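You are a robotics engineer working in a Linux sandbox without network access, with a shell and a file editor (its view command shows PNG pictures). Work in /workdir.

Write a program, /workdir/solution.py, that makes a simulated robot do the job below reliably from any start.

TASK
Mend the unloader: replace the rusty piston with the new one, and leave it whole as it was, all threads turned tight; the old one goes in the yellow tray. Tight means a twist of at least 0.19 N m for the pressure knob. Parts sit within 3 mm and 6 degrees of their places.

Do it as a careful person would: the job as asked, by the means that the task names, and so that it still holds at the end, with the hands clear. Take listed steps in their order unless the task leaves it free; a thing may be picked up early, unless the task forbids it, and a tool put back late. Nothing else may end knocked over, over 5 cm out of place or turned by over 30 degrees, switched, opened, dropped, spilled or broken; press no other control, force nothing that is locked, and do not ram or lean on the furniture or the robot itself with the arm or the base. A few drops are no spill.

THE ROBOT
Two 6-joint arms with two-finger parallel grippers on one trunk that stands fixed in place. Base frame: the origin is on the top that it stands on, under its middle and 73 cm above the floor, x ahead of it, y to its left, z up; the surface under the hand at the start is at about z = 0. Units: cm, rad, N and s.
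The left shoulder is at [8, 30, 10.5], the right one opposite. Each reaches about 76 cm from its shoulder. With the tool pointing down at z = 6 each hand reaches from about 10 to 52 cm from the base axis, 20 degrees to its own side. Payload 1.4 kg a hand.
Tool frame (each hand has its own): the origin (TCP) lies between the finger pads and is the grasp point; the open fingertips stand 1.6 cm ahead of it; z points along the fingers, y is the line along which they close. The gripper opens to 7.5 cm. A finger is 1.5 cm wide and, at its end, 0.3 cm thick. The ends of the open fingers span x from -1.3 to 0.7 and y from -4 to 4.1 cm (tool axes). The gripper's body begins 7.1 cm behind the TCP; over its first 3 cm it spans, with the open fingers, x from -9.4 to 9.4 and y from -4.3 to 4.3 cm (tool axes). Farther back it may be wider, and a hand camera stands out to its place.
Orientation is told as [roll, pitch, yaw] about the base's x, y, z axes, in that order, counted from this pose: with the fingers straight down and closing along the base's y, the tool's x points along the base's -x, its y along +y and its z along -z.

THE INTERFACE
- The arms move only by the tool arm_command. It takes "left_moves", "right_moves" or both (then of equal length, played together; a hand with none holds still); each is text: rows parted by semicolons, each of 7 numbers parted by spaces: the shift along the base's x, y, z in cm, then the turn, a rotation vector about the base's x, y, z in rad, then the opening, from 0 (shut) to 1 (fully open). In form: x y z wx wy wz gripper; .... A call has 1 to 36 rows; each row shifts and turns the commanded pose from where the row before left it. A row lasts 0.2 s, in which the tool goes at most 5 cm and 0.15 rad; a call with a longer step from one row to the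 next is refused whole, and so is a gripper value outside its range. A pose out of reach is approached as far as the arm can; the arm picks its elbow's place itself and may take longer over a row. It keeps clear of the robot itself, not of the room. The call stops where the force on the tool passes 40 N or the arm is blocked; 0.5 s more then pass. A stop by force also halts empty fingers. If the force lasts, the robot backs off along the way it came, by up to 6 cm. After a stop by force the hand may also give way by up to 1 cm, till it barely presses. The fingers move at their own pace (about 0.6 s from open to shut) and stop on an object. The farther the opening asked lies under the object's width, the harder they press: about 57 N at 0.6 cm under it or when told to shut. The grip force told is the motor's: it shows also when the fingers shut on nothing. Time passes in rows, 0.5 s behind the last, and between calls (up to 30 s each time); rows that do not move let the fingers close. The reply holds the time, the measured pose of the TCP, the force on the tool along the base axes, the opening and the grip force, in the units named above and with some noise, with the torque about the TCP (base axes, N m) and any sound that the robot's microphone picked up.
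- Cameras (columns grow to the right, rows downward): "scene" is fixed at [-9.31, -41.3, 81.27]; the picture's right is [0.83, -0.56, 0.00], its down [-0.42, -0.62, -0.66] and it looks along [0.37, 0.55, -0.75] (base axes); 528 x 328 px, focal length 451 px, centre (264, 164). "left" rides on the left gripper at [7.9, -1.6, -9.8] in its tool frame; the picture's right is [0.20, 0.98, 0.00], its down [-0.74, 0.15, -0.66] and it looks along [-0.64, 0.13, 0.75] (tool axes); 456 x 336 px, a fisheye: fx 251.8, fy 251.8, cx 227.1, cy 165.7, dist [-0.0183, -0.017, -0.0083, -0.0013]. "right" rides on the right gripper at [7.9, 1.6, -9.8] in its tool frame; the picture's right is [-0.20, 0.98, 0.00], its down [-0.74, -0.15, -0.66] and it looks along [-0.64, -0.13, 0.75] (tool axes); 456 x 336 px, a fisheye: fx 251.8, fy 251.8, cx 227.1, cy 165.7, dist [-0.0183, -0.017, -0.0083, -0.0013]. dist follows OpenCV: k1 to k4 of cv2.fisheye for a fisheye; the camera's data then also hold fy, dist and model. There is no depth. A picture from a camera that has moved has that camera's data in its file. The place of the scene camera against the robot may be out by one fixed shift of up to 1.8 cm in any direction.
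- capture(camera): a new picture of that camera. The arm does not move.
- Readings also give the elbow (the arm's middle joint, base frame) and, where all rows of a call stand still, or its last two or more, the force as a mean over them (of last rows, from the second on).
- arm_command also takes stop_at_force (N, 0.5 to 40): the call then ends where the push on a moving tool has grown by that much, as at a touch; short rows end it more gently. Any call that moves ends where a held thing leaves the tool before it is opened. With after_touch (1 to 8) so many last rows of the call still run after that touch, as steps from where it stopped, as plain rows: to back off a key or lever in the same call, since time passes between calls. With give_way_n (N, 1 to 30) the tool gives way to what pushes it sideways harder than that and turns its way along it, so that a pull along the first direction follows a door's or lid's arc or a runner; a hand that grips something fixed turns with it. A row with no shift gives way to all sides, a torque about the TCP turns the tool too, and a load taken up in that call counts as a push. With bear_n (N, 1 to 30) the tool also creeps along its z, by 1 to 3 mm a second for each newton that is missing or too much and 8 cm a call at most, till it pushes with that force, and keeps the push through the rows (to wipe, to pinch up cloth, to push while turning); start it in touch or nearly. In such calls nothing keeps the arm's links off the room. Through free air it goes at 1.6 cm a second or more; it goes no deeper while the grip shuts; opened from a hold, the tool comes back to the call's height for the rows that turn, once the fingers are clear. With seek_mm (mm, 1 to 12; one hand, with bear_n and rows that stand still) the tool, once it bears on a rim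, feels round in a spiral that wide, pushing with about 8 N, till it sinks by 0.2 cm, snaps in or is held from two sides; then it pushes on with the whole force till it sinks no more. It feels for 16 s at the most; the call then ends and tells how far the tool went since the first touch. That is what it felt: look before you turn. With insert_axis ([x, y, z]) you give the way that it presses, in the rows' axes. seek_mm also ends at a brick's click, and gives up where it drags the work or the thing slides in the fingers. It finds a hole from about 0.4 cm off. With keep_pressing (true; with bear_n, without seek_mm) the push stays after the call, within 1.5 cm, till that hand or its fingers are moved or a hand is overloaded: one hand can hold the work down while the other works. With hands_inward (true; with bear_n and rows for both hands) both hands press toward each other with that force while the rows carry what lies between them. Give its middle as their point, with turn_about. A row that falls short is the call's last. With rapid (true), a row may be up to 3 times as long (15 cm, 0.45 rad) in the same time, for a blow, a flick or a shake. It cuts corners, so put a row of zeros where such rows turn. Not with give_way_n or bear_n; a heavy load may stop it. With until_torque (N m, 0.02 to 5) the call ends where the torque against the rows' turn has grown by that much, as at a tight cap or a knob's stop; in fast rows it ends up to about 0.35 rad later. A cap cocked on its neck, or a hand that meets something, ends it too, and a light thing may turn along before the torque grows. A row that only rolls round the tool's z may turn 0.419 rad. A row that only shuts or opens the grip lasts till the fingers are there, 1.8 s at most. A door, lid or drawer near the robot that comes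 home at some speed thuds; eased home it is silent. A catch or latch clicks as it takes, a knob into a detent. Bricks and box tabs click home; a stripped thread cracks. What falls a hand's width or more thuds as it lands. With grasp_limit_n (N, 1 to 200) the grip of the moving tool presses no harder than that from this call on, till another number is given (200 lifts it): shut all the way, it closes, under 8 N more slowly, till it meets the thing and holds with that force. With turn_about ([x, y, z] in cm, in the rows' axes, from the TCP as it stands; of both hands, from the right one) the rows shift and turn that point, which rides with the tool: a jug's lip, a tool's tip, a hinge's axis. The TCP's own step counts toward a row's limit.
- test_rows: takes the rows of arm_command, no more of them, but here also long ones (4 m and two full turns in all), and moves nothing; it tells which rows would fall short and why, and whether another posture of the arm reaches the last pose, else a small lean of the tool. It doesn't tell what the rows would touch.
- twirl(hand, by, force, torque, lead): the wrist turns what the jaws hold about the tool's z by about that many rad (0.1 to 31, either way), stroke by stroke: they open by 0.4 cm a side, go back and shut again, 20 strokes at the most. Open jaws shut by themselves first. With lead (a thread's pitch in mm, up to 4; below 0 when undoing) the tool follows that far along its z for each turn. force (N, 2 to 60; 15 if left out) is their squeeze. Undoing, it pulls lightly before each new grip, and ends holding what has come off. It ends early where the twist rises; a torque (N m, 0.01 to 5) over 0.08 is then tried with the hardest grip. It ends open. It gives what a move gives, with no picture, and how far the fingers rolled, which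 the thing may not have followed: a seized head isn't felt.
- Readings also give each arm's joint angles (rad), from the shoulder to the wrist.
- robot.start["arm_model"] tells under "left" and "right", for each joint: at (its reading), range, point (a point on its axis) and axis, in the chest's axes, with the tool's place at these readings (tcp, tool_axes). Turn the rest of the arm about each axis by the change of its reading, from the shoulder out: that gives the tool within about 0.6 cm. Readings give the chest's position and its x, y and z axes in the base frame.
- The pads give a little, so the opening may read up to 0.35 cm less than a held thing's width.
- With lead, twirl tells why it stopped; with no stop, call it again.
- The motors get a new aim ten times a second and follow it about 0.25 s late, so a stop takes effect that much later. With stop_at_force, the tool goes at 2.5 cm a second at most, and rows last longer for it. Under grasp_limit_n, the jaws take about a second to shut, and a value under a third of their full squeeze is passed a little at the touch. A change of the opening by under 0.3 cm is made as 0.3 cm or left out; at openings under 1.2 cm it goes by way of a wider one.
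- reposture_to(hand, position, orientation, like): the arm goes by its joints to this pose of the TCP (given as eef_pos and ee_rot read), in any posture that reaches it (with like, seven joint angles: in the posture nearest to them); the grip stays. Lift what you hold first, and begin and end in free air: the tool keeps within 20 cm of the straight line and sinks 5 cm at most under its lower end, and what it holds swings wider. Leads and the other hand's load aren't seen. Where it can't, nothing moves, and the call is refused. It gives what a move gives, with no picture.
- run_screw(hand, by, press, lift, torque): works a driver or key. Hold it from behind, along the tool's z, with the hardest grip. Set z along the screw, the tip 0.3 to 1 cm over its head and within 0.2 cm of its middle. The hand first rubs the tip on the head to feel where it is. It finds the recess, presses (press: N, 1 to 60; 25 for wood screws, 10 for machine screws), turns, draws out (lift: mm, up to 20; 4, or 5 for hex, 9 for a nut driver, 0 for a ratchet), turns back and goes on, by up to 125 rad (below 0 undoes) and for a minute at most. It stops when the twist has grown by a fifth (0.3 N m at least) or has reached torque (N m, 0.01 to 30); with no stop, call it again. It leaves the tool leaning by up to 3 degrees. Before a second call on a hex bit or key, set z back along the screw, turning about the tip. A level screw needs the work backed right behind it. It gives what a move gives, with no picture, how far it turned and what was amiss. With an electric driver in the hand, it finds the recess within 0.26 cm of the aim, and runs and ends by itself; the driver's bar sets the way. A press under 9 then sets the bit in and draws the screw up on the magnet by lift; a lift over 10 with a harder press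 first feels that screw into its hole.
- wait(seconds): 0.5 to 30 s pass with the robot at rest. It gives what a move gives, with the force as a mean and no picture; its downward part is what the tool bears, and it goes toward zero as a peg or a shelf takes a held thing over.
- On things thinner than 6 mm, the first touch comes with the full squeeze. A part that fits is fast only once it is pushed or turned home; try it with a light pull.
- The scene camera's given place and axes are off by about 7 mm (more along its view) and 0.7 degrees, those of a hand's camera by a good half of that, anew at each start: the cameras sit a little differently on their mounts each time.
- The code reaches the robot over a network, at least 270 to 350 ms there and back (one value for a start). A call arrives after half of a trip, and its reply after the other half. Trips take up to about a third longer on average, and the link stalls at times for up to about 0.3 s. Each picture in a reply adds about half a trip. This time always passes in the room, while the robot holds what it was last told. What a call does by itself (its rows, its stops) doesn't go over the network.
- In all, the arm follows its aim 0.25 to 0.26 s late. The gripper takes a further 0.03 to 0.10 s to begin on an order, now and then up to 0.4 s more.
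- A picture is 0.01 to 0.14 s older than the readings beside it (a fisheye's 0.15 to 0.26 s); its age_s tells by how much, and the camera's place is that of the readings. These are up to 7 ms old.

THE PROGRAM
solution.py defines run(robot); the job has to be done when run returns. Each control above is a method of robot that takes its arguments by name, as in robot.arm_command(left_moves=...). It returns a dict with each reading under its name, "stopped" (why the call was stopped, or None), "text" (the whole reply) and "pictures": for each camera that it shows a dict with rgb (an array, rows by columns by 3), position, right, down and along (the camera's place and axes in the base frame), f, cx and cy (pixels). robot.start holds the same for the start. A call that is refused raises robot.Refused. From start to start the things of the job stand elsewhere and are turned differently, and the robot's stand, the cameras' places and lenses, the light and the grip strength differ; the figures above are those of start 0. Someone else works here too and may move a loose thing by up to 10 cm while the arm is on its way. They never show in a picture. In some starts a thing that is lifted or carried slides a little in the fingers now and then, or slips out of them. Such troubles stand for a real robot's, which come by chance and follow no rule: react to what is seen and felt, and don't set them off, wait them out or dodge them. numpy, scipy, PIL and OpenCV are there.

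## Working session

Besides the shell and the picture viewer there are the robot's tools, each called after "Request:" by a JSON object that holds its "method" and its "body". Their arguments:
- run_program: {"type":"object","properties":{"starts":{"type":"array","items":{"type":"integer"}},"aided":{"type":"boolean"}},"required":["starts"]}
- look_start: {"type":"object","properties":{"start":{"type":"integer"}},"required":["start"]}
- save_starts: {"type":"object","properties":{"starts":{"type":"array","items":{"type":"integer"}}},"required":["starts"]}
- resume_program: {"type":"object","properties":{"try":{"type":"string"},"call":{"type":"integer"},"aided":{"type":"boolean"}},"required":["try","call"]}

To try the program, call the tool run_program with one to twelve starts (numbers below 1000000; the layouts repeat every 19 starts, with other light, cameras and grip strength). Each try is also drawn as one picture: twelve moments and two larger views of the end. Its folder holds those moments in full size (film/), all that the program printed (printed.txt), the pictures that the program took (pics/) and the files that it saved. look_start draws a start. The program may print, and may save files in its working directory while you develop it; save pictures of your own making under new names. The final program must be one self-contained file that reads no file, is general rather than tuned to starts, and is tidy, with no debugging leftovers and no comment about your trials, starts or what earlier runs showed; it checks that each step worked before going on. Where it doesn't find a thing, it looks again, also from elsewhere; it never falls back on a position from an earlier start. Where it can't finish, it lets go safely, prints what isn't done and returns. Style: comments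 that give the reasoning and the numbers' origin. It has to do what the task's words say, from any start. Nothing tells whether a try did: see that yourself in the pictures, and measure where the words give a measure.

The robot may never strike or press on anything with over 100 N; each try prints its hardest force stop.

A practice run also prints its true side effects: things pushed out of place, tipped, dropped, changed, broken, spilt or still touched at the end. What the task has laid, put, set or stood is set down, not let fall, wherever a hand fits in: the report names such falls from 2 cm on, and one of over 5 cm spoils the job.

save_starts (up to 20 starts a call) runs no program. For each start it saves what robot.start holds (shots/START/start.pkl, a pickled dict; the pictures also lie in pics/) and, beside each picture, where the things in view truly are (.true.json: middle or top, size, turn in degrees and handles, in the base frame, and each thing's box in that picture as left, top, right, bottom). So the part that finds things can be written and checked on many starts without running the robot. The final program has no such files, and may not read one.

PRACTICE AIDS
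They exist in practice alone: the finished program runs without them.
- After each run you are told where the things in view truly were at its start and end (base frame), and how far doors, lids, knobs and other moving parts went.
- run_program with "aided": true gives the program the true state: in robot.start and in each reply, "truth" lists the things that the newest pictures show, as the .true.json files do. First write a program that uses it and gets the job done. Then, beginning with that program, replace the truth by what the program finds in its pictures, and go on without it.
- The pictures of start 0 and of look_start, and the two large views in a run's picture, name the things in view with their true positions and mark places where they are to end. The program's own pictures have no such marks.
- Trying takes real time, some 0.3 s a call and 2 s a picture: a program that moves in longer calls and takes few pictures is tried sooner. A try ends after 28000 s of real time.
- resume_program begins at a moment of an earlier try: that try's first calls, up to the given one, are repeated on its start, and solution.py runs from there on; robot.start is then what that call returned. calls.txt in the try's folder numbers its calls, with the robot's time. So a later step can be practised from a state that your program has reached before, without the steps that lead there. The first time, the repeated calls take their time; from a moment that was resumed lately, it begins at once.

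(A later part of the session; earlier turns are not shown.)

Request:
{"method": "run_program", "body": {"starts": [21,22,23,25,26,27,28,29], "aided": true}}

```text
start 21: the program ran to its end; ended at 702 s after 424 calls; force stops 0; side effects: none; picture: runs/031_start21/film.png
truly, at the start (base frame, cm): pressure knob middle [34.5, 7.0, 7.4], turned -90.0 degrees; scrap top [24.4, -5.8, 0.4], turned -85.0 degrees; rotor middle [38.5, -31.0, 1.9], turned -90.0 degrees; red spray tip middle [37.9, 36.5, 2.1], turned -90.0 degrees; green spray tip middle [42.3, 36.5, 2.1], turned -90.0 degrees; nozzle cone middle [35.5, -23.0, 3.4], turned -90.0 degrees; black spray tip middle [33.5, 36.5, 2.1], turned -90.0 degrees; gauze filter middle [29.5, -31.0, 1.3], turned -90.0 degrees; white spray tip middle [29.1, 36.5, 2.1], turned -90.0 degrees; nozzle inlet body middle [35.5, -42.0, 2.2], turned -90.0 degrees; yellow spray tip middle [24.7, 36.5, 2.1], turned -90.0 degrees; hour meter middle [23.5, 44.0, 1.3], turned -102.0 degrees; leaflet middle [62.9, -42.0, 13.3], turned -90.0 degrees; control panel middle [37.0, 56.5, 2.3], turned -90.0 degrees; leaflet middle [57.5, 6.8, 13.3], turned -86.0 degrees; pressure gauge middle [23.3, 52.0, 1.4], turned -65.0 degrees
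truly, at the end (base frame, cm): new piston middle [22.0, 22.0, 0.8], turned -85.0 degrees; piston guide middle [34.8, 18.8, 1.1], turned -74.0 degrees; blue spring middle [25.6, 14.1, 1.6], turned -13.0 degrees; pressure knob middle [24.1, 6.9, 3.0], turned -61.0 degrees; rusty piston middle [24.5, -5.9, 2.6], turned -114.0 degrees; scrap top [24.4, -5.8, 0.4], turned -85.0 degrees; yellow spray tip middle [24.7, 36.5, 2.1], turned -90.0 degrees; gauze filter middle [29.5, -31.0, 1.3], turned -90.0 degrees; hour meter middle [23.5, 44.0, 1.3], turned -102.0 degrees; black spray tip middle [33.5, 36.5, 2.1], turned -90.0 degrees; red spray tip middle [37.9, 36.5, 2.1], turned -90.0 degrees; nozzle cone middle [35.5, -23.0, 3.4], turned -90.0 degrees; nozzle inlet body middle [35.5, -42.0, 2.2], turned -90.0 degrees; pressure gauge middle [23.3, 52.0, 1.4], turned -65.0 degrees; green spray tip middle [42.3, 36.5, 2.1], turned -90.0 degrees; yellow tray middle [24.4, -5.8, 1.1], turned -85.0 degrees
['Stopped: the new piston does not get to the valve. Not done: new piston to the valve, guide to the valve, spring to the valve, knob to the valve.', 'END', 'cpu 74 t 701.4 calls 424']

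start 22: the program ran to its end; ended at 707 s after 420 calls; force stops 0; side effects: none; picture: runs/031_start22/film.png
truly, at the start (base frame, cm): new piston middle [29.6, -9.5, 2.2], turned 134.0 degrees; pressure knob middle [34.5, 2.0, 7.4], turned -90.0 degrees; scrap top [19.3, 7.3, 0.4], turned 152.0 degrees; red spray tip middle [37.9, 31.5, 2.1], turned -90.0 degrees; green spray tip middle [42.3, 31.5, 2.1], turned -90.0 degrees; black spray tip middle [33.5, 31.5, 2.1], turned -90.0 degrees; nozzle cone middle [35.5, -28.0, 3.4], turned -90.0 degrees; rotor middle [38.5, -36.0, 1.9], turned -90.0 degrees; white spray tip middle [29.1, 31.5, 2.1], turned -90.0 degrees; gauze filter middle [29.5, -36.0, 1.3], turned -90.0 degrees; yellow spray tip middle [24.7, 31.5, 2.1], turned -90.0 degrees; hour meter middle [23.5, 39.0, 1.3], turned -102.0 degrees; nozzle inlet body middle [35.5, -47.0, 2.2], turned -90.0 degrees; control panel middle [37.0, 51.5, 2.3], turned -90.0 degrees; pressure gauge middle [23.3, 47.0, 1.4], turned -65.0 degrees; leaflet middle [52.3, 7.2, 13.3], turned -90.0 degrees
truly, at the end (base frame, cm): pressure knob middle [34.5, 2.0, 7.4], turned 114.0 degrees; rusty piston middle [18.0, 8.7, 2.6], turned -102.0 degrees; scrap top [17.9, 8.3, 0.4], turned 146.0 degrees; yellow spray tip middle [24.7, 31.5, 2.1], turned -90.0 degrees; white spray tip middle [29.1, 31.5, 2.1], turned -90.0 degrees; hour meter middle [23.5, 39.0, 1.3], turned -102.0 degrees; gauze filter middle [29.5, -36.0, 1.3], turned -90.0 degrees; black spray tip middle [33.5, 31.5, 2.1], turned -90.0 degrees; nozzle cone middle [35.5, -28.0, 3.4], turned -90.0 degrees; pressure gauge middle [23.3, 47.0, 1.4], turned -65.0 degrees; red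 spray tip middle [37.9, 31.5, 2.1], turned -90.0 degrees; rotor middle [38.5, -36.0, 1.9], turned -90.0 degrees; green spray tip middle [42.3, 31.5, 2.1], turned -90.0 degrees; nozzle inlet body middle [35.5, -47.0, 2.2], turned -90.0 degrees; soap knob middle [23.8, 53.9, 0.9], turned -130.0 degrees; control panel middle [37.0, 51.5, 2.3], turned -90.0 degrees
['END', 'cpu 39 t 707.0 calls 420']

start 23: the program ran to its end; ended at 669 s after 421 calls; force stops 0; side effects: none; picture: runs/031_start23/film.png
truly, at the start (base frame, cm): new piston middle [40.4, 13.9, 2.2], turned -53.0 degrees; pressure knob middle [34.5, -3.0, 7.4], turned -90.0 degrees; scrap top [22.7, -19.6, 0.4], turned -128.0 degrees; red spray tip middle [37.9, 26.5, 2.1], turned -90.0 degrees; green spray tip middle [42.3, 26.5, 2.1], turned -90.0 degrees; nozzle cone middle [35.5, -33.0, 3.4], turned -90.0 degrees; black spray tip middle [33.5, 26.5, 2.1], turned -90.0 degrees; white spray tip middle [29.1, 26.5, 2.1], turned -90.0 degrees; rotor middle [38.5, -41.0, 1.9], turned -90.0 degrees; yellow spray tip middle [24.7, 26.5, 2.1], turned -90.0 degrees; gauze filter middle [29.5, -41.0, 1.3], turned -90.0 degrees; control panel middle [37.0, 46.5, 2.3], turned -90.0 degrees; hour meter middle [23.5, 34.0, 1.3], turned -102.0 degrees; pressure gauge middle [23.3, 42.0, 1.4], turned -65.0 degrees; yellow tray middle [22.7, -19.6, 1.1], turned -128.0 degrees; nozzle inlet body middle [35.5, -52.0, 2.2], turned -90.0 degrees
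truly, at the end (base frame, cm): new piston middle [34.5, -3.0, 5.2], turned -77.0 degrees; piston guide middle [34.5, -3.0, 5.9], turned -99.0 degrees; pressure knob middle [34.5, -3.0, 7.4], turned 123.0 degrees; rusty piston middle [21.9, -19.2, 2.6], turned -117.0 degrees; scrap top [22.7, -19.6, 0.4], turned -128.0 degrees; white spray tip middle [29.1, 26.5, 2.1], turned -90.0 degrees; gauze filter middle [29.5, -41.0, 1.3], turned -90.0 degrees; nozzle cone middle [35.5, -33.0, 3.4], turned -90.0 degrees; black spray tip middle [33.5, 26.5, 2.1], turned -90.0 degrees; yellow tray middle [22.7, -19.6, 1.1], turned -128.0 degrees; red spray tip middle [37.9, 26.5, 2.1], turned -90.0 degrees; rotor middle [38.5, -41.0, 1.9], turned -90.0 degrees; control panel middle [37.0, 46.5, 2.3], turned -90.0 degrees; green spray tip middle [42.3, 26.5, 2.1], turned -90.0 degrees; nozzle inlet body middle [35.5, -52.0, 2.2], turned -90.0 degrees; leaflet middle [62.9, 46.5, 13.3], turned -90.0 degrees
['END', 'cpu 43 t 669.3 calls 421']

start 25: the program ran to its end; ended at 1122 s after 1006 calls; force stops 0; side effects: none; picture: runs/031_start25/film.png
truly, at the start (base frame, cm): new piston middle [19.8, 8.7, 2.2], turned 161.0 degrees; pressure knob middle [29.5, -3.0, 7.4], turned -90.0 degrees; scrap top [15.1, -5.1, 0.4], turned -130.0 degrees; green spray tip middle [37.3, 26.5, 2.1], turned -90.0 degrees; red spray tip middle [32.9, 26.5, 2.1], turned -90.0 degrees; nozzle cone middle [30.5, -33.0, 3.4], turned -90.0 degrees; black spray tip middle [28.5, 26.5, 2.1], turned -90.0 degrees; rotor middle [33.5, -41.0, 1.9], turned -90.0 degrees; white spray tip middle [24.1, 26.5, 2.1], turned -90.0 degrees; control panel middle [32.0, 46.5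, 2.3], turned -90.0 degrees; gauze filter middle [24.5, -41.0, 1.3], turned -90.0 degrees; yellow spray tip middle [19.7, 26.5, 2.1], turned -90.0 degrees; hour meter middle [18.5, 34.0, 1.3], turned -102.0 degrees; leaflet middle [57.9, 46.5, 13.3], turned -90.0 degrees; nozzle inlet body middle [30.5, -52.0, 2.2], turned -90.0 degrees; pressure gauge middle [18.3, 42.0, 1.4], turned -65.0 degrees
truly, at the end (base frame, cm): new piston middle [29.5, -3.0, 5.2], turned -109.0 degrees; piston guide middle [29.5, -3.0, 5.9], turned -31.0 degrees; blue spring middle [29.6, -3.0, 8.1], turned 155.0 degrees; pressure knob middle [29.5, -3.0, 7.4], turned 13.0 degrees; rusty piston middle [14.9, -5.2, 2.6], turned -136.0 degrees; scrap top [14.9, -5.0, 0.4], turned -130.0 degrees; hour meter middle [18.5, 34.0, 1.3], turned -102.0 degrees; yellow spray tip middle [19.7, 26.5, 2.1], turned -90.0 degrees; white spray tip middle [24.1, 26.5, 2.1], turned -90.0 degrees; nozzle cone middle [30.5, -33.0, 3.4], turned -90.0 degrees; pressure gauge middle [18.3, 42.0, 1.4], turned -65.0 degrees; black spray tip middle [28.5, 26.5, 2.1], turned -90.0 degrees; gauze filter middle [24.5, -41.0, 1.3], turned -90.0 degrees; red spray tip middle [32.9, 26.5, 2.1], turned -90.0 degrees; rotor middle [33.5, -41.0, 1.9], turned -90.0 degrees; soap knob middle [18.8, 48.9, 0.9], turned -130.0 degrees
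['END', 'cpu 109 t 1121.9 calls 1006']

start 26: the program ran to its end; ended at 649 s after 387 calls; force stops 0; side effects: none; picture: runs/031_start26/film.png
truly, at the start (base frame, cm): new piston middle [28.5, 26.9, 2.2], turned -143.0 degrees; pressure knob middle [29.5, 12.0, 7.4], turned -90.0 degrees; scrap top [38.0, 17.6, 0.4], turned 14.0 degrees; rotor middle [33.5, -26.0, 1.9], turned -90.0 degrees; green spray tip middle [37.3, 41.5, 2.1], turned -90.0 degrees; nozzle inlet body middle [30.5, -37.0, 2.2], turned -90.0 degrees; yellow tray middle [38.0, 17.6, 1.1], turned 14.0 degrees; red spray tip middle [32.9, 41.5, 2.1], turned -90.0 degrees; nozzle cone middle [30.5, -18.0, 3.4], turned -90.0 degrees; black spray tip middle [28.5, 41.5, 2.1], turned -90.0 degrees; gauze filter middle [24.5, -26.0, 1.3], turned -90.0 degrees; leaflet middle [57.9, -37.0, 13.3], turned -90.0 degrees; white spray tip middle [24.1, 41.5, 2.1], turned -90.0 degrees; leaflet middle [56.2, 14.5, 13.3], turned -90.0 degrees; yellow spray tip middle [19.7, 41.5, 2.1], turned -90.0 degrees; hour meter middle [18.5, 49.0, 1.3], turned -102.0 degrees
truly, at the end (base frame, cm): blue spring middle [35.1, 16.6, 1.7], turned -180.0 degrees; pressure knob middle [29.5, 12.0, 7.4], turned 65.0 degrees; rusty piston middle [39.3, 17.5, 2.6], turned -64.0 degrees; scrap top [38.0, 17.6, 0.4], turned 14.0 degrees; yellow spray tip middle [19.7, 41.5, 2.1], turned -90.0 degrees; white spray tip middle [24.1, 41.5, 2.1], turned -90.0 degrees; gauze filter middle [24.5, -26.0, 1.3], turned -90.0 degrees; black spray tip middle [28.5, 41.5, 2.1], turned -90.0 degrees; nozzle inlet body middle [30.5, -37.0, 2.2], turned -90.0 degrees; red spray tip middle [32.9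, 41.5, 2.1], turned -90.0 degrees; rotor middle [33.5, -26.0, 1.9], turned -90.0 degrees; hour meter middle [18.5, 49.0, 1.3], turned -102.0 degrees; nozzle cone middle [30.5, -18.0, 3.4], turned -90.0 degrees; green spray tip middle [37.3, 41.5, 2.1], turned -90.0 degrees; yellow tray middle [38.0, 17.6, 1.1], turned 14.0 degrees; pressure gauge middle [18.3, 57.0, 1.4], turned -65.0 degrees
['END', 'cpu 41 t 649.1 calls 387']

start 27: the program ran to its end; ended at 829 s after 576 calls; force stops 0; side effects: none; picture: runs/031_start27/film.png
truly, at the start (base frame, cm): new piston middle [37.0, -9.5, 2.2], turned 72.0 degrees; pressure knob middle [29.5, -3.0, 7.4], turned -90.0 degrees; scrap top [20.1, -16.1, 0.4], turned -68.0 degrees; green spray tip middle [37.3, 26.5, 2.1], turned -90.0 degrees; red spray tip middle [32.9, 26.5, 2.1], turned -90.0 degrees; nozzle cone middle [30.5, -33.0, 3.4], turned -90.0 degrees; black spray tip middle [28.5, 26.5, 2.1], turned -90.0 degrees; rotor middle [33.5, -41.0, 1.9], turned -90.0 degrees; white spray tip middle [24.1, 26.5, 2.1], turned -90.0 degrees; control panel middle [32.0, 46.5, 2.3], turned -90.0 degrees; gauze filter middle [24.5, -41.0, 1.3], turned -90.0 degrees; leaflet middle [57.9, 46.5, 13.3], turned -90.0 degrees; nozzle inlet body middle [30.5, -52.0, 2.2], turned -90.0 degrees; yellow tray middle [20.1, -16.1, 1.1], turned -68.0 degrees; pressure gauge middle [18.3, 42.0, 1.4], turned -65.0 degrees; leaflet middle [57.9, -52.0, 13.3], turned -90.0 degrees
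truly, at the end (base frame, cm): new piston middle [37.0, -9.5, 2.2], turned 72.0 degrees; piston guide middle [34.2, -16.2, 1.1], turned -112.0 degrees; blue spring middle [20.8, 4.2, 1.6], turned -81.0 degrees; pressure knob middle [19.4, -3.0, 3.0], turned 38.0 degrees; rusty piston middle [13.7, -7.3, 2.2], turned -148.0 degrees; scrap top [20.1, -16.1, 0.4], turned -68.0 degrees; nozzle cone middle [30.5, -33.0, 3.4], turned -90.0 degrees; gauze filter middle [24.5, -41.0, 1.3], turned -90.0 degrees; rotor middle [33.5, -41.0, 1.9], turned -90.0 degrees; yellow tray middle [20.1, -16.1, 1.1], turned -68.0 degrees; nozzle inlet body middle [30.5, -52.0, 2.2], turned -90.0 degrees; leaflet middle [57.9, 46.5, 13.3], turned -90.0 degrees; leaflet middle [57.9, -52.0, 13.3], turned -90.0 degrees; leaflet middle [51.1, -3.2, 13.3], turned -87.0 degrees
['Stopped: the rusty piston does not get to the tray. Not done: rusty piston to the tray, new piston to the valve, guide to the valve, spring to the val', 'END', 'cpu 67 t 828.9 calls 576']

start 28: the program ran to its end; ended at 793 s after 422 calls; force stops 0; side effects: none; picture: runs/031_start28/film.png
truly, at the start (base frame, cm): new piston middle [30.1, 21.5, 2.2], turned -157.0 degrees; pressure knob middle [29.5, 7.0, 7.4], turned -90.0 degrees; scrap top [19.4, -1.7, 0.4], turned -155.0 degrees; rotor middle [33.5, -31.0, 1.9], turned -90.0 degrees; black spray tip middle [28.5, 36.5, 2.1], turned -90.0 degrees; red spray tip middle [32.9, 36.5, 2.1], turned -90.0 degrees; white spray tip middle [24.1, 36.5, 2.1], turned -90.0 degrees; green spray tip middle [37.3, 36.5, 2.1], turned -90.0 degrees; nozzle cone middle [30.5, -23.0, 3.4], turned -90.0 degrees; yellow spray tip middle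 [19.7, 36.5, 2.1], turned -90.0 degrees; nozzle inlet body middle [30.5, -42.0, 2.2], turned -90.0 degrees; gauze filter middle [24.5, -31.0, 1.3], turned -90.0 degrees; leaflet middle [57.9, -42.0, 13.3], turned -90.0 degrees; hour meter middle [18.5, 44.0, 1.3], turned -102.0 degrees; pressure gauge middle [18.3, 52.0, 1.4], turned -65.0 degrees; control panel middle [32.0, 56.5, 2.3], turned -90.0 degrees
truly, at the end (base frame, cm): pressure knob middle [29.5, 7.0, 7.4], turned -162.0 degrees; rusty piston middle [16.3, 1.1, 1.2], turned -131.0 degrees; scrap top [19.4, -1.7, 0.4], turned -155.0 degrees; yellow spray tip middle [19.7, 36.5, 2.1], turned -90.0 degrees; white spray tip middle [24.1, 36.5, 2.1], turned -90.0 degrees; gauze filter middle [24.5, -31.0, 1.3], turned -90.0 degrees; black spray tip middle [28.5, 36.5, 2.1], turned -90.0 degrees; red spray tip middle [32.9, 36.5, 2.1], turned -90.0 degrees; hour meter middle [18.5, 44.0, 1.3], turned -102.0 degrees; nozzle cone middle [30.5, -23.0, 3.4], turned -90.0 degrees; rotor middle [33.5, -31.0, 1.9], turned -90.0 degrees; nozzle inlet body middle [30.5, -42.0, 2.2], turned -90.0 degrees; green spray tip middle [37.3, 36.5, 2.1], turned -90.0 degrees; pressure gauge middle [18.3, 52.0, 1.4], turned -65.0 degrees; control panel middle [32.0, 56.5, 2.3], turned -90.0 degrees; soap knob middle [18.8, 58.9, 0.9], turned -130.0 degrees
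['END', 'cpu 92 t 792.7 calls 422']

start 29: the program ran to its end; ended at 685 s after 404 calls; force stops 0; side effects: none; picture: runs/031_start29/film.png
truly, at the start (base frame, cm): new piston middle [40.1, -10.4, 2.2], turned 129.0 degrees; pressure knob middle [34.5, 2.0, 7.4], turned -90.0 degrees; scrap top [20.7, 13.9, 0.4], turned 5.0 degrees; red spray tip middle [37.9, 31.5, 2.1], turned -90.0 degrees; green spray tip middle [42.3, 31.5, 2.1], turned -90.0 degrees; nozzle cone middle [35.5, -28.0, 3.4], turned -90.0 degrees; black spray tip middle [33.5, 31.5, 2.1], turned -90.0 degrees; rotor middle [38.5, -36.0, 1.9], turned -90.0 degrees; white spray tip middle [29.1, 31.5, 2.1], turned -90.0 degrees; gauze filter middle [29.5, -36.0, 1.3], turned -90.0 degrees; yellow spray tip middle [24.7, 31.5, 2.1], turned -90.0 degrees; nozzle inlet body middle [35.5, -47.0, 2.2], turned -90.0 degrees; hour meter middle [23.5, 39.0, 1.3], turned -102.0 degrees; control panel middle [37.0, 51.5, 2.3], turned -90.0 degrees; pressure gauge middle [23.3, 47.0, 1.4], turned -65.0 degrees; yellow tray middle [20.7, 13.9, 1.1], turned 5.0 degrees
truly, at the end (base frame, cm): pressure knob middle [34.5, 2.0, 7.4], turned 50.0 degrees; rusty piston middle [21.0, 14.3, 2.6], turned -119.0 degrees; scrap top [20.7, 13.9, 0.4], turned 5.0 degrees; yellow spray tip middle [24.7, 31.5, 2.1], turned -90.0 degrees; white spray tip middle [29.1, 31.5, 2.1], turned -90.0 degrees; gauze filter middle [29.5, -36.0, 1.3], turned -90.0 degrees; black spray tip middle [33.5, 31.5, 2.1], turned -90.0 degrees; nozzle cone middle [35.5, -28.0, 3.4], turned -90.0 degrees; red spray tip middle [37.9, 31.5, 2.1], turned -90.0 degrees; rotor middle [38.5, -36.0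, 1.9], turned -90.0 degrees; yellow tray middle [20.7, 13.9, 1.1], turned 5.0 degrees; green spray tip middle [42.3, 31.5, 2.1], turned -90.0 degrees; nozzle inlet body middle [35.5, -47.0, 2.2], turned -90.0 degrees; control panel middle [37.0, 51.5, 2.3], turned -90.0 degrees; leaflet middle [62.9, -47.0, 13.3], turned -90.0 degrees
['Planning anew: the right hand has no clear way to [15.  -9.8  5. ].', 'END', 'cpu 51 t 684.9 calls 404']
```

```bash
cd /workdir && ls && wc -l src/*
```

```text
__pycache__
aft.py
anom.py
build.py
cam.py
dev.py
ds.py
ed.py
fing.pkl
fingM.pkl
fit.py
fits.pkl
fits2.pkl
harness.py
kin.py
mont.py
old_60_job.txt
pics
runs
shots
sol.py
solution.py
solution_prev.py
src
start0
t1.py
t10.py
t11.py
t12.py
t2.py
t20.py
t21.py
t22.py
t23.py
t24.py
t25.py
t26.py
t27.py
t28.py
t29.py
t3.py
t30.py
t31.py
t32.py
t33.py
t34.py
t35.py
t4.py
t40.py
t41.py
t42.py
t43.py
t44.py
t45.py
t5.py
t6.py
t7.py
t8.py
t9.py
v
  326 src/10_basics.py
  215 src/20_view.py
  154 src/30_find.py
  293 src/40_arm.py
  254 src/50_bench.py
  162 src/55_plan.py
  570 src/60_job.py
 1974 total
```

```bash
cd /workdir && cat src/60_job.py
```

```text
# ------------------------------------------------------------------------------ the job

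TIGHT = 0.5  # N m read at the wrist: the 0.19 asked for, plus the joint's friction, plus margin


class Job:
    def __init__(self, robot):
        self.robot = robot
        left, right = self.arms = Arm(robot, "left"), Arm(robot, "right")
        left.other, right.other = right, left
        self.knob, self.spring, self.guide, self.old, self.new = self.parts = make_parts()
        self.bench = self.main = None
        self.steps = ([(part, "bench") for part in (self.knob, self.spring, self.guide)] + [(self.old, "tray")]
                      + [(part, "valve") for part in (self.new, self.guide, self.spring, self.knob)])

    @property
    def out(self):
        return next((arm for arm in self.arms if arm.out), None)

    def mend(self):
        self.survey()
        while self.steps:
            self.bring(*self.steps[0])
            self.steps.pop(0)

    def bring(self, part, goal):
        """Get a part to the bench, the tray or the valve, or just to the side. What is held
        awkwardly, or by the wrong hand, is set down on the way and taken anew."""
        for _ in range(12):
            if goal == "bench" == part.place:
                return
            target = self.bench.tray.centre if goal == "tray" else self.bench.valve.foot
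            arms = sorted(self.arms, key=lambda arm: apart(arm.base, target))
            if goal == "tray" and self.in_tray(part) and not plan_grasp(self.bench, arms, part, part.solid, True):
                return  # it has fallen in by itself, where the fingers hardly fit
            try:
                if part.place == "valve":
                    self.take_from_valve(part)
                elif part.place == "bench":
                    grasp = plan_grasp(self.bench, arms, part, part.solid)
                    if grasp is None and goal != "side":
                        self.make_room(part)
                    if grasp is None or not self.take_from_bench(grasp, part):
                        continue
                if goal == "tray" and self.scrap(self.out, part) or goal == "valve" and self.insert(self.out, part):
                    return
                if part.place == "hand":
                    self.park(self.out, part, arms)
                if goal == "side":
                    return
            except Blocked as trouble:
                print(f"Planning anew: {trouble}.")
            except Lost as loss:
                self.recover(part, at(loss.args[0], 0.0))
        raise Failed(f"the {part.name} does not get to the {goal}")

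    def withdraw(self):
        """Set down whatever a hand still holds, and get the hands clear."""
        arm, troubles = self.out, (Failed, Lost, self.robot.Refused)
        if arm is None:
            return
        if arm.load is not None:
            part = next(part for part in self.parts if part.place == "hand")
            with suppress(*troubles):
                if apart(arm.pose().point, self.bench.valve.foot) > 1.0:
                    self.park(arm, part, [arm])
            with suppress(*troubles):
                if arm.load is not None:
                    self.press_down(arm, arm.pose(), -0.8)
                    self.let_go(arm, part, "bench")
        with suppress(*troubles):
            self.rest(arm)

    # --- getting about

    def rest(self, arm):
        """Fold an arm up in front of its own shoulder, out of the other one's way."""
        pose = Pose(at(arm.base + [15.0, 3.0 * np.sign(arm.base[1]), 0.0], 16.0), 0.0)
        if arm.out:
            self.travel(arm, pose)
            arm.out = False
        else:
            self.straight(arm, pose, 3.5)

    def travel(self, arm, goal):
        if arm.other.out:
            self.rest(arm.other)
        arm.out = True
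        arm.trim *= 0.5  # most of it was friction, which the next move changes
        poses = route(self.bench, arm, goal)
        if poses is None or not arm.follow(poses):
            raise Blocked(f"the {arm.side} hand has no clear way to {np.round(goal.point, 1)}")

    def gets_to(self, arm, goal):
        """Travel to a pose that the job can do without. True if the hand is there."""
        with suppress(Blocked):
            if route(self.bench, arm, goal) is not None and arm.permits(goal):
                self.travel(arm, goal)
                return True
        return False

    def straight(self, arm, goal, step=1.0):
        """A slow move along a line that the caller knows to be free."""
        poses = arm.path(arm.pose(), goal, step)
        if poses is None:
            raise Blocked(f"the {arm.side} hand cannot reach {np.round(goal.point, 1)}")
        arm.follow(poses)

    def rise(self, arm, height):
        """Straight up, till the lowest point of hand and load is at a height."""
        goal = raised(arm, arm.pose(), height)
        if goal.point[2] > arm.pose().point[2]:
            self.straight(arm, goal)

    def valve_spin(self, arm, part, point):
        """The best spin for lifting a part out of the valve or lowering it in."""
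        poses = [Pose(point, spin) for spin in SPINS]
        for n in ranked(self.bench, arm, poses, part, part.opening, part.clear - part.seat + 0.6):
            return poses[n].spin
        raise Failed("the valve is out of reach")

    # --- looking

    def coloured(self, view):
        if self.bench is not None:
            return self.bench.colour(view)
        places = grid(np.arange(10.0, 36.0), span(20.0, 1.0))
        balance(view, places[view.sees(places)])
        return view

    def look(self, arm):
        return self.coloured(arm.look())

    def scene(self):
        return self.coloured(View(self.robot.capture(camera="scene")["pictures"]["scene"]))

    def survey(self):
        """Find the valve, calibrate both arms on it, and find the leaflet, the tray and the new piston."""
        scenes = [self.scene()]
        for arm in self.arms:
            arm.grip = FULL_OPENING
            self.rest(arm)
        scenes.insert(0, self.scene())
        for valve in filter(None, (find_valve(view, self.knob) for view in chain(scenes, self.glances()))):
            self.start_from(valve)
            self.main, helper = sorted(self.arms, key=lambda arm: apart(arm.base, valve.foot))
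            looks = self.calibrate(self.main)
            if len(self.main.sightings) >= 3:
                break
            self.rest(self.main)
            self.main.uncalibrate()
            self.bench = None
        else:
            raise Failed("the valve is nowhere to be seen")
        valve = self.main.rebase(valve)
        self.start_from(valve)
        views = [arm.placed(view, arm.tool(read)) for arm, view, read in looks + self.calibrate(helper)]
        scenes = [view for view in scenes if anchor_on_knob(view, valve)]
        self.bench.leaflet = find_leaflet(views + scenes, self.bench) or self.bench.leaflet
        self.locate_tray(views + scenes, valve.foot)
        sightings = [find_part(view, self.new, self.bench, at(view.eye, 0.0), 35.0, fallen=False) for view in views]
        if not self.locate(self.new, valve.foot, max(sightings, key=lambda sighting: sighting[0])):
            raise Failed("the new piston is nowhere to be seen")

    def start_from(self, valve):
        """Take a valve, with its parts in it and its knob on, as the middle of the bench."""
        self.bench = Bench(valve, self.parts)
        for part in (self.spring, self.guide, self.old):
            part.solid = part.placed(at(valve.foot, part.seat))
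        self.knob.solid = self.knob.placed(at(valve.foot, KNOB_SEAT))

    def glances(self):
        """Pictures of the bench's middle from each hand, taken high over all that stands there."""
        for (x, y, spin), arm in product(((18.0, 14.0, 0.0), (20.0, 8.0, 0.8), (22.0, 12.0, -0.6)), self.arms):
            side = np.sign(arm.base[1])
            self.straight(arm, Pose(np.array([x, side * y, 16.0]), side * spin), 3.5)
            view = self.look(arm)
            self.rest(arm)
            yield view

    def calibrate(self, arm):
        """Look at the valve from all round and fit the arm's model to what it shows.

        Gives the looks: the arm, each picture, and the tool's pose as it was read.
        """
        valve, solids, looks = self.bench.valve, self.bench.solids(), []
        # The first look is from well clear, as the valve's place may be 3 cm off until then.
        for swing, back, height in ((0.0, 9.0, 16.0), (0.8, 7.0, 13.8), (1.6, 2.5, 13.8), (0.0, 1.0, 13.8),
                                    (-1.6, 2.5, 13.8), (-0.8, 7.0, 13.8)):
            yaw = arm.bearing(valve.foot) + swing
            point = at(valve.foot - back * heading(yaw), height)
            pose = arm.leaned(Pose(point, yaw - arm.bearing(point)), 0.5 if looks else 0.8)
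            if pose is None or self.bench.clearance(arm.skin(pose)) < 1.2 or not self.gets_to(arm, pose):
                continue
            view = self.look(arm)
            looks.append((arm, view, arm.read))
            # In the mean of the pictures the fingers stay sharp and all else blurs.
            mean = copy(view)
            mean.rgb = np.mean([view.rgb for _, view, _ in looks], 0)
            arm.mount = measure_mount(self.coloured(mean), arm.told_mount) or arm.mount
            if anchor_on_knob(arm.placed(view, arm.tool()), valve) and swing_onto_plate(view, valve, solids):
                information = sight_valve(view, valve, solids, (1.0, 0.1), with_disc=True)
                if information is not None:
                    arm.note_sighting(view, information)
                    arm.calibrate(valve)
            if arm is self.main and not arm.sightings:
                break  # it is not there, so the closer looks would be blind moves
        return looks

    def look_at_valve(self, arm):
        """Look, and take the arm's last bit of error here out by the valve's plate."""
        view = self.look(arm)
        solids = self.bench.solids() + ([] if arm.load is None else [arm.held()])
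        eye, axes = view.eye, view.axes
        if sight_valve(view, self.bench.valve, solids, (0.2, 0.003)) is not None:
            top = at(self.bench.valve.foot, 7.0)
            arm.shift = arm.shift + top - (eye + axes @ view.axes.T @ (top - view.eye))
        return arm.placed(view, arm.tool())

    def measure_load(self, arm, part, view):
        if part is not self.old:  # nothing has to fit with that one, and its rust blurs its edges
            arm.hold(part, find_load(view, part, arm.held(), arm.tool()[1]).in_axes(*arm.tool()))

    def sweep(self, near):
        """Pictures of the bench, first round a place; in the end each spot has been seen from two sides."""
        places = self.bench.places(2.0)
        worth = np.exp(-apart(places, near) / 10.0)
        options = list(viewpoints(self.bench, [arm for arm in self.arms if arm.load] or self.arms, places))
        for _ in range(min(len(options), 20)):
            gains = [worth @ shown * (1.0 if arm.out else 0.5) for arm, _, shown in options]
            arm, pose, shown = options.pop(np.argmax(gains))
            if arm.load is None:
                arm.grip = FULL_OPENING
            if self.gets_to(arm, pose):
                worth[shown] *= 0.1
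                yield self.look(arm)

    def locate_tray(self, views, near):
        more = self.sweep(near)
        while (tray := find_tray(views, self.bench)) is None:
            views = views + [next(more, None)]
            if views[-1] is None:
                raise Failed("the yellow tray is nowhere to be seen")
        self.bench.tray = tray

    def locate(self, part, near, best=(0.0, None)):
        """Sweep the bench till a part shows plainly; else its best likeness has to do. False if there is none."""
        views = self.sweep(near)
        while best[0] < PLAIN * part.sure and (view := next(views, None)):
            best = max(best, find_part(view, part, self.bench, at(view.eye, 0.0), 28.0), key=lambda found: found[0])
        part.solid = best[1]
        return part.solid is not None

    def recover(self, part, near):
        """Find a part that has slipped out of the fingers or is not where it was."""
        arm, foot = self.out, self.bench.valve.foot
        part.place, part.solid = "bench", None
        arm.set_grip(max(part.opening, arm.opening))
        self.rise(arm, TRANSIT)
        over_valve = arm is self.main and apart(near, foot) < 3.0
        seated = part.placed(at(foot, part.seat))
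        if over_valve:
            self.travel(arm, Pose(at(foot, part.clear + part.height + FINGERTIP + 0.5), arm.pose().spin))
            score, solid = find_in_valve(self.look_at_valve(arm), part, self.bench)
            if score > IN_VALVE:
                part.place = "valve"
                part.solid = solid if solid.foot[2] > part.seat + 0.3 and part is not self.old else seated
                return
        if not self.locate(part, near):
            if not over_valve:
                raise Failed(f"the {part.name} is lost")
            part.place, part.solid = "valve", seated  # the fingers will tell

    def notice_changes(self, view, arm, part, place):
        """Someone may have moved the tray or another part to where the hand is about to go down."""
        self.bench.tray = find_tray([view], self.bench) or self.bench.tray
        for other in self.parts:
            if other.place == "bench" and other is not part and apart(other.solid.middle, place) < 17.0:
                score, solid = find_part(view, other, self.bench, at(place, 0.0), 6.0, fallen=False,
                                         solids=[arm.held()] if arm.load else [])
                if score > PLAIN * other.sure and apart(solid.middle, other.solid.middle) > 2.0:
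                    other.solid = solid

    def resight(self, view, part, radius):
        """Note where a part on the bench is now. True if that is about where it was thought to be."""
        known = part.solid
        score, solid = find_part(view, part, self.bench, at(known.middle, 0.0), 2.0, likely=known.axis)
        if score < PLAIN * part.sure and radius > 2.0:
            score, farther = find_part(view, part, self.bench, at(known.middle, 0.0), radius, likely=known.axis)
            solid = farther if score > PLAIN * part.sure else solid
            if solid is None:
                raise Lost(known.middle)
        part.solid = solid or known
        return apart(part.solid.middle, known.middle) < 1.2 and part.solid.axis @ known.axis > 0.95

    # --- taking

    def grasp(self, arm, part):
        """Shut the fingers on a part. The grip has to read its width; on a fallen part, any width."""
        opening = arm.grip
        if not arm.set_grip(0.0, part.width) and (part.solid.tilt < 0.1 or arm.opening < 0.8):
            arm.set_grip(opening)
            raise Lost(part.solid.middle)
        load = part.solid.in_axes(*arm.tool())
        # The fingers centre the part between them and square its side or its ends to their pads.
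        axis = load.axis * ([1, 0, 1] if abs(load.axis[1]) < 0.75 else Y)
        arm.hold(part, part.about(load.middle * [1, 0, 1], unit(axis)))
        part.place, part.solid = "hand", None

    def take_from_valve(self, part):
        """Lift a part till it hangs free over the valve."""
        arm, point = self.main, part.solid.foot + part.hold * UP
        pose = Pose(point, -1.7 if part is self.knob else self.valve_spin(arm, part, point))
        arm.grip = part.opening
        self.travel(arm, raised(arm, pose, part.solid.foot[2] + part.height + 1.0))
        self.look_at_valve(arm)
        if part is self.knob:
            self.unscrew(arm)
        else:
            self.straight(arm, pose)
            arm.settle(pose, 0.1)
            self.look_at_valve(arm)
            arm.settle(pose, 0.1)
            self.grasp(arm, part)
        self.straight(arm, Pose(at(self.bench.valve.foot, part.clear + 0.8), arm.pose().spin), 0.5)
        self.measure_load(arm, part, self.look_at_valve(arm))

    def aim(self, grasp, part):
        """Look, and give the grasp's pose as it then is; None if it has to be planned anew."""
        view = self.look(grasp.arm)
        if not self.resight(view, part, 12.0):
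            return None
        self.notice_changes(view, grasp.arm, part, part.solid.middle)
        pose = grasp_pose(grasp, part, part.solid)
        return pose if pose and merit(self.bench, grasp.arm, pose, part, grasp.opening) is not None else None

    def take_from_bench(self, grasp, part):
        """Lift a part, with a look at each stage of the way down. False if the grasp has to be planned anew."""
        arm, pose = grasp.arm, grasp_pose(grasp, part, part.solid)
        # With its camera's side low the hand looks along the bench, which tells no distances.
        sighted = grasp.pitch <= 0
        arm.grip = grasp.opening
        self.travel(arm, raised(arm, pose if sighted else Pose(pose.point, pose.spin), TRANSIT + 0.5))
        if not (pose := self.aim(grasp, part)):
            return False
        self.travel(arm, raised(arm, pose, part.solid.middle[2] + part.solid.extent(UP) + 1.0))
        if sighted and not (pose := self.aim(grasp, part)):
            return False
        self.straight(arm, pose)
        arm.settle(pose, 0.15)
        if sighted and not self.resight(self.look(arm), part, 2.0):
            return False
        arm.settle(grasp_pose(grasp, part, part.solid) or pose, 0.12)
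        self.grasp(arm, part)
        self.rise(arm, 2.5)
        self.measure_load(arm, part, self.look(arm))
        return True

    def make_room(self, part):
        """Move the nearest other part away from one that no hand can get at."""
        others = [other for other in self.parts if other.place == "bench" and other is not part
                  and apart(other.solid.middle, part.solid.middle) < 7.0 and not self.in_tray(other)]
        if not others:
            raise Failed(f"no hand can get at the {part.name}")
        self.bring(min(others, key=lambda other: apart(other.solid.middle, part.solid.middle)), "side")

    # --- setting down

    def press_down(self, arm, pose, lowest, steer_above=-np.inf):
        """Go down from a pose in steps till something holds the tip up; gives the pose asked last.

        The arm is a spring of about 3.5 N a cm, so a step or two too many press with 2 N.
        """
        height = arm.pose().point[2]
        while height > lowest:
            pose = pose._replace(point=pose.point - 0.4 * UP)
            arm.follow([pose])
            height, before = arm.pose().point[2], height
            if before - height < 0.14 and height - pose.point[2] > 0.45:
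                break
            if height > steer_above:
                arm.trim += 0.6 * arm.error(pose) * [1, 1, 0, 1, 1, 1]
        return pose

    def relax(self, arm):
        """Take the strain off the arm, so that it does not spring when the fingers open."""
        pose = arm.pose()
        arm.trim *= 0.5
        arm.follow([pose._replace(point=pose.point - 0.1 * UP)])

    def let_go(self, arm, part, place):
        self.relax(arm)
        part.place, part.solid = place, arm.held()
        arm.empty()
        arm.set_grip(np.clip(arm.opening + SPARE, part.opening, FULL_OPENING))

    def set_down(self, arm, part, choose_pose):
        """Carry the load to where a function says, and set it down if that place still is good
        in a close picture. False if the function knows no place."""
        for _ in range(4):
            pose = choose_pose()
            if pose is None:
                break
            self.travel(arm, raised(arm, pose, TRANSIT))
            view, floor = self.look(arm), pose.point[2]
            self.measure_load(arm, part, view)
            if floor == TRAY_FLOOR and find_tray([view], self.bench) is None:
                self.locate_tray([view], pose.point)
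                continue
            self.notice_changes(view, arm, part, pose.point)
            if self.bench.floor(pose.point)[2] != floor or merit(self.bench, arm, pose, part, part.opening) is None:
                continue
            above = pose._replace(point=pose.point + 0.7 * UP)
            self.straight(arm, above)
            self.press_down(arm, above, floor - 0.8)
            solid = landed(arm, part, pose._replace(point=at(arm.pose().point, floor)))
            self.let_go(arm, part, "bench")
            part.solid = solid
            self.rise(arm, TRANSIT + 0.5)
            self.resight(self.look(arm), part, 2.0)
            return True
        return False

    def park(self, arm, part, arms):
        if not self.set_down(arm, part, lambda: parking_pose(self.bench, arm, part, arms)):
            raise Failed(f"there is no free spot for the {part.name}")

    def scrap(self, arm, part):
        """True if the part has been set down in the tray and is seen there."""
        return self.set_down(arm, part, lambda: tray_pose(self.bench, arm, part)) and self.in_tray(part)

    def in_tray(self, part):
        return part.place == "bench" and self.bench.to_tray(part.solid.middle - 20 * UP) < -0.8

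    # --- fitting

    def wiggle(self, arm, pose, radius):
        """Circle round a pose that presses lightly. True if the part sank."""
        height = arm.pose().point[2]
        ring = radius * heading(np.linspace(0, 2.25 * np.pi, 10))
        arm.follow([pose._replace(point=pose.point + offset) for offset in ring] + [pose])
        return arm.pose().point[2] < height - 0.2

    def lower_in(self, arm, part, pose):
        """Lower a part that hangs over the valve. True if it came down to its seat."""
        for _ in range(4):
            pose = self.press_down(arm, pose, part.seat - 0.8, steer_above=part.entry - 0.2)
            near_seat = arm.pose().point[2] < part.seat + 0.22
            # Friction swallows some 1.5 mm of each circle.
            if not any(self.wiggle(arm, pose, radius) for radius in ((0.3,) if near_seat else (0.3, 0.45, 0.6))):
                break
        return abs(arm.pose().point[2] - part.seat) < 0.3

    def holds_squarely(self, arm, part):
        """In any other grasp the fingers would meet the valve before the part is seated."""
        return arm is self.main and -arm.load.axis[2] > np.cos(0.15) and arm.tip[2] > part.hold - 0.5

    def insert(self, arm, part):
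        """Fit a part into the valve. True if it sits, by touch and in the picture."""
        if not self.holds_squarely(arm, part):
            return False
        foot = self.bench.valve.foot
        spin = 1.7 if part is self.knob else self.valve_spin(arm, part, at(foot, part.seat))
        hover = Pose(at(foot, part.clear + 0.7), spin)
        self.travel(arm, hover)
        for _ in range(3):
            for _ in range(2):
                self.measure_load(arm, part, self.look_at_valve(arm))
                if not self.holds_squarely(arm, part):
                    return False
                arm.settle(arm.leaned(hover, 0.5), 0.08)
            pose = Pose(at(foot, part.entry + 0.7), spin)
            if part.clear > part.entry + 1.0:
                self.straight(arm, pose, 0.4)
            else:
                pose = hover
            if self.lower_in(arm, part, pose):
                break
            self.straight(arm, hover, 0.5)
        else:
            return False
        if part is self.knob:
            home = self.screw_on(arm)
        else:
            self.let_go(arm, part, "valve")
            home, part.solid = True, part.placed(at(foot, part.seat))
        self.rise(arm, part.solid.foot[2] + part.height + 1.0)
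        score, solid = find_in_valve(self.look_at_valve(arm), part, self.bench)
        if score > IN_VALVE and solid.foot[2] > part.solid.foot[2] + 0.35:
            home, part.solid = False, solid
        return home

    # --- the knob

    def stroke_range(self, arm):
        """The least and the most spin that the wrist allows round the knob."""
        point = at(self.bench.valve.foot, KNOB_SEAT + self.knob.hold + 1.0)
        spins = [spin for spin in span(2.2, 0.05) if arm.leaned(Pose(point, spin), 0.04) is not None]
        if not spins:
            raise Failed("the knob is out of reach")
        return spins[0] + 0.1, spins[-1] - 0.1

    def grip_knob(self, arm, spin):
        """Swing the open hand round the knob and take hold of it."""
        pose = Pose(self.knob.solid.foot + self.knob.hold * UP, spin)
        arm.follow(arm.path(arm.pose(), pose, step=1.0, angle=0.3), rapid=True)
        arm.settle(pose, 0.15, tries=2)
        self.grasp(arm, self.knob)

    def free_knob(self, arm, height):
        """Let go of the knob, whose foot now is at this height."""
        self.knob.place, self.knob.solid = "valve", self.knob.placed(at(self.bench.valve.foot, height))
        arm.empty()
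        arm.set_grip(FULL_OPENING)

    def unscrew(self, arm):
        """Undo the knob stroke by stroke, till it comes up with the hand."""
        low, high = self.stroke_range(arm)
        for _ in range(14):
            height = self.knob.solid.foot[2]
            self.grip_knob(arm, low)
            start = arm.pose()
            rise = np.clip(self.knob.seat - height, 0, (high - low) / (2 * np.pi) * THREAD_PITCH)
            end = Pose(start.point + rise * UP, high)
            arm.follow(arm.path(start, end, angle=0.25), rapid=True)
            before = arm.pose().point[2]
            # A pull of about 3 N lifts it once it has left the thread.
            arm.follow(arm.path(end, end._replace(point=end.point + 0.9 * UP), step=0.45))
            if arm.pose().point[2] > before + 0.4:
                return
            self.free_knob(arm, height + rise)
        raise Failed("the knob does not come off")

    def screw_on(self, arm):
        """Turn the held knob till it is tight, and let go. True if that took the whole thread."""
        low, high = self.stroke_range(arm)
        turned = 0.0
        for stroke in range(12):
            if stroke:
                self.grip_knob(arm, high)
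            start = arm.pose()
            # It is pressed down lightly, so that the thread takes.
            pose, firm = start._replace(point=start.point - 0.5 * UP), 0
            while pose.spin > low and firm < 2:
                # The wrist twists by 9 N m a rad, and the knob stiffens over its last 0.17 rad.
                # So near the thread's end the steps are shorter than that, and shorter still in it.
                free = THREAD_TURN - 1.0 - turned - (start.spin - pose.spin)
                step = 0.025 if arm.twist > 0.17 else max(free, 0.13)
                end = pose._replace(spin=max(pose.spin - step, low))
                arm.follow([pose] + arm.path(pose, end, angle=0.25), rapid=True)
                pose, firm = end, firm + 1 if arm.twist > TIGHT else 0
            turned += start.spin - arm.pose().spin
            if firm == 2:
                self.relax(arm)
            self.free_knob(arm, max(self.knob.seat - turned / (2 * np.pi) * THREAD_PITCH, KNOB_SEAT))
            if firm == 2:
                return turned > THREAD_TURN - np.pi
        return False


def run(robot):
    job = Job(robot)
    try:
        job.mend()
    except (Failed, robot.Refused) as trouble:
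        left = ", ".join(f"{part.name} to the {goal}" for part, goal in job.steps)
        print(f"Stopped: {trouble}. Not done: {left}.")
    job.withdraw()
```

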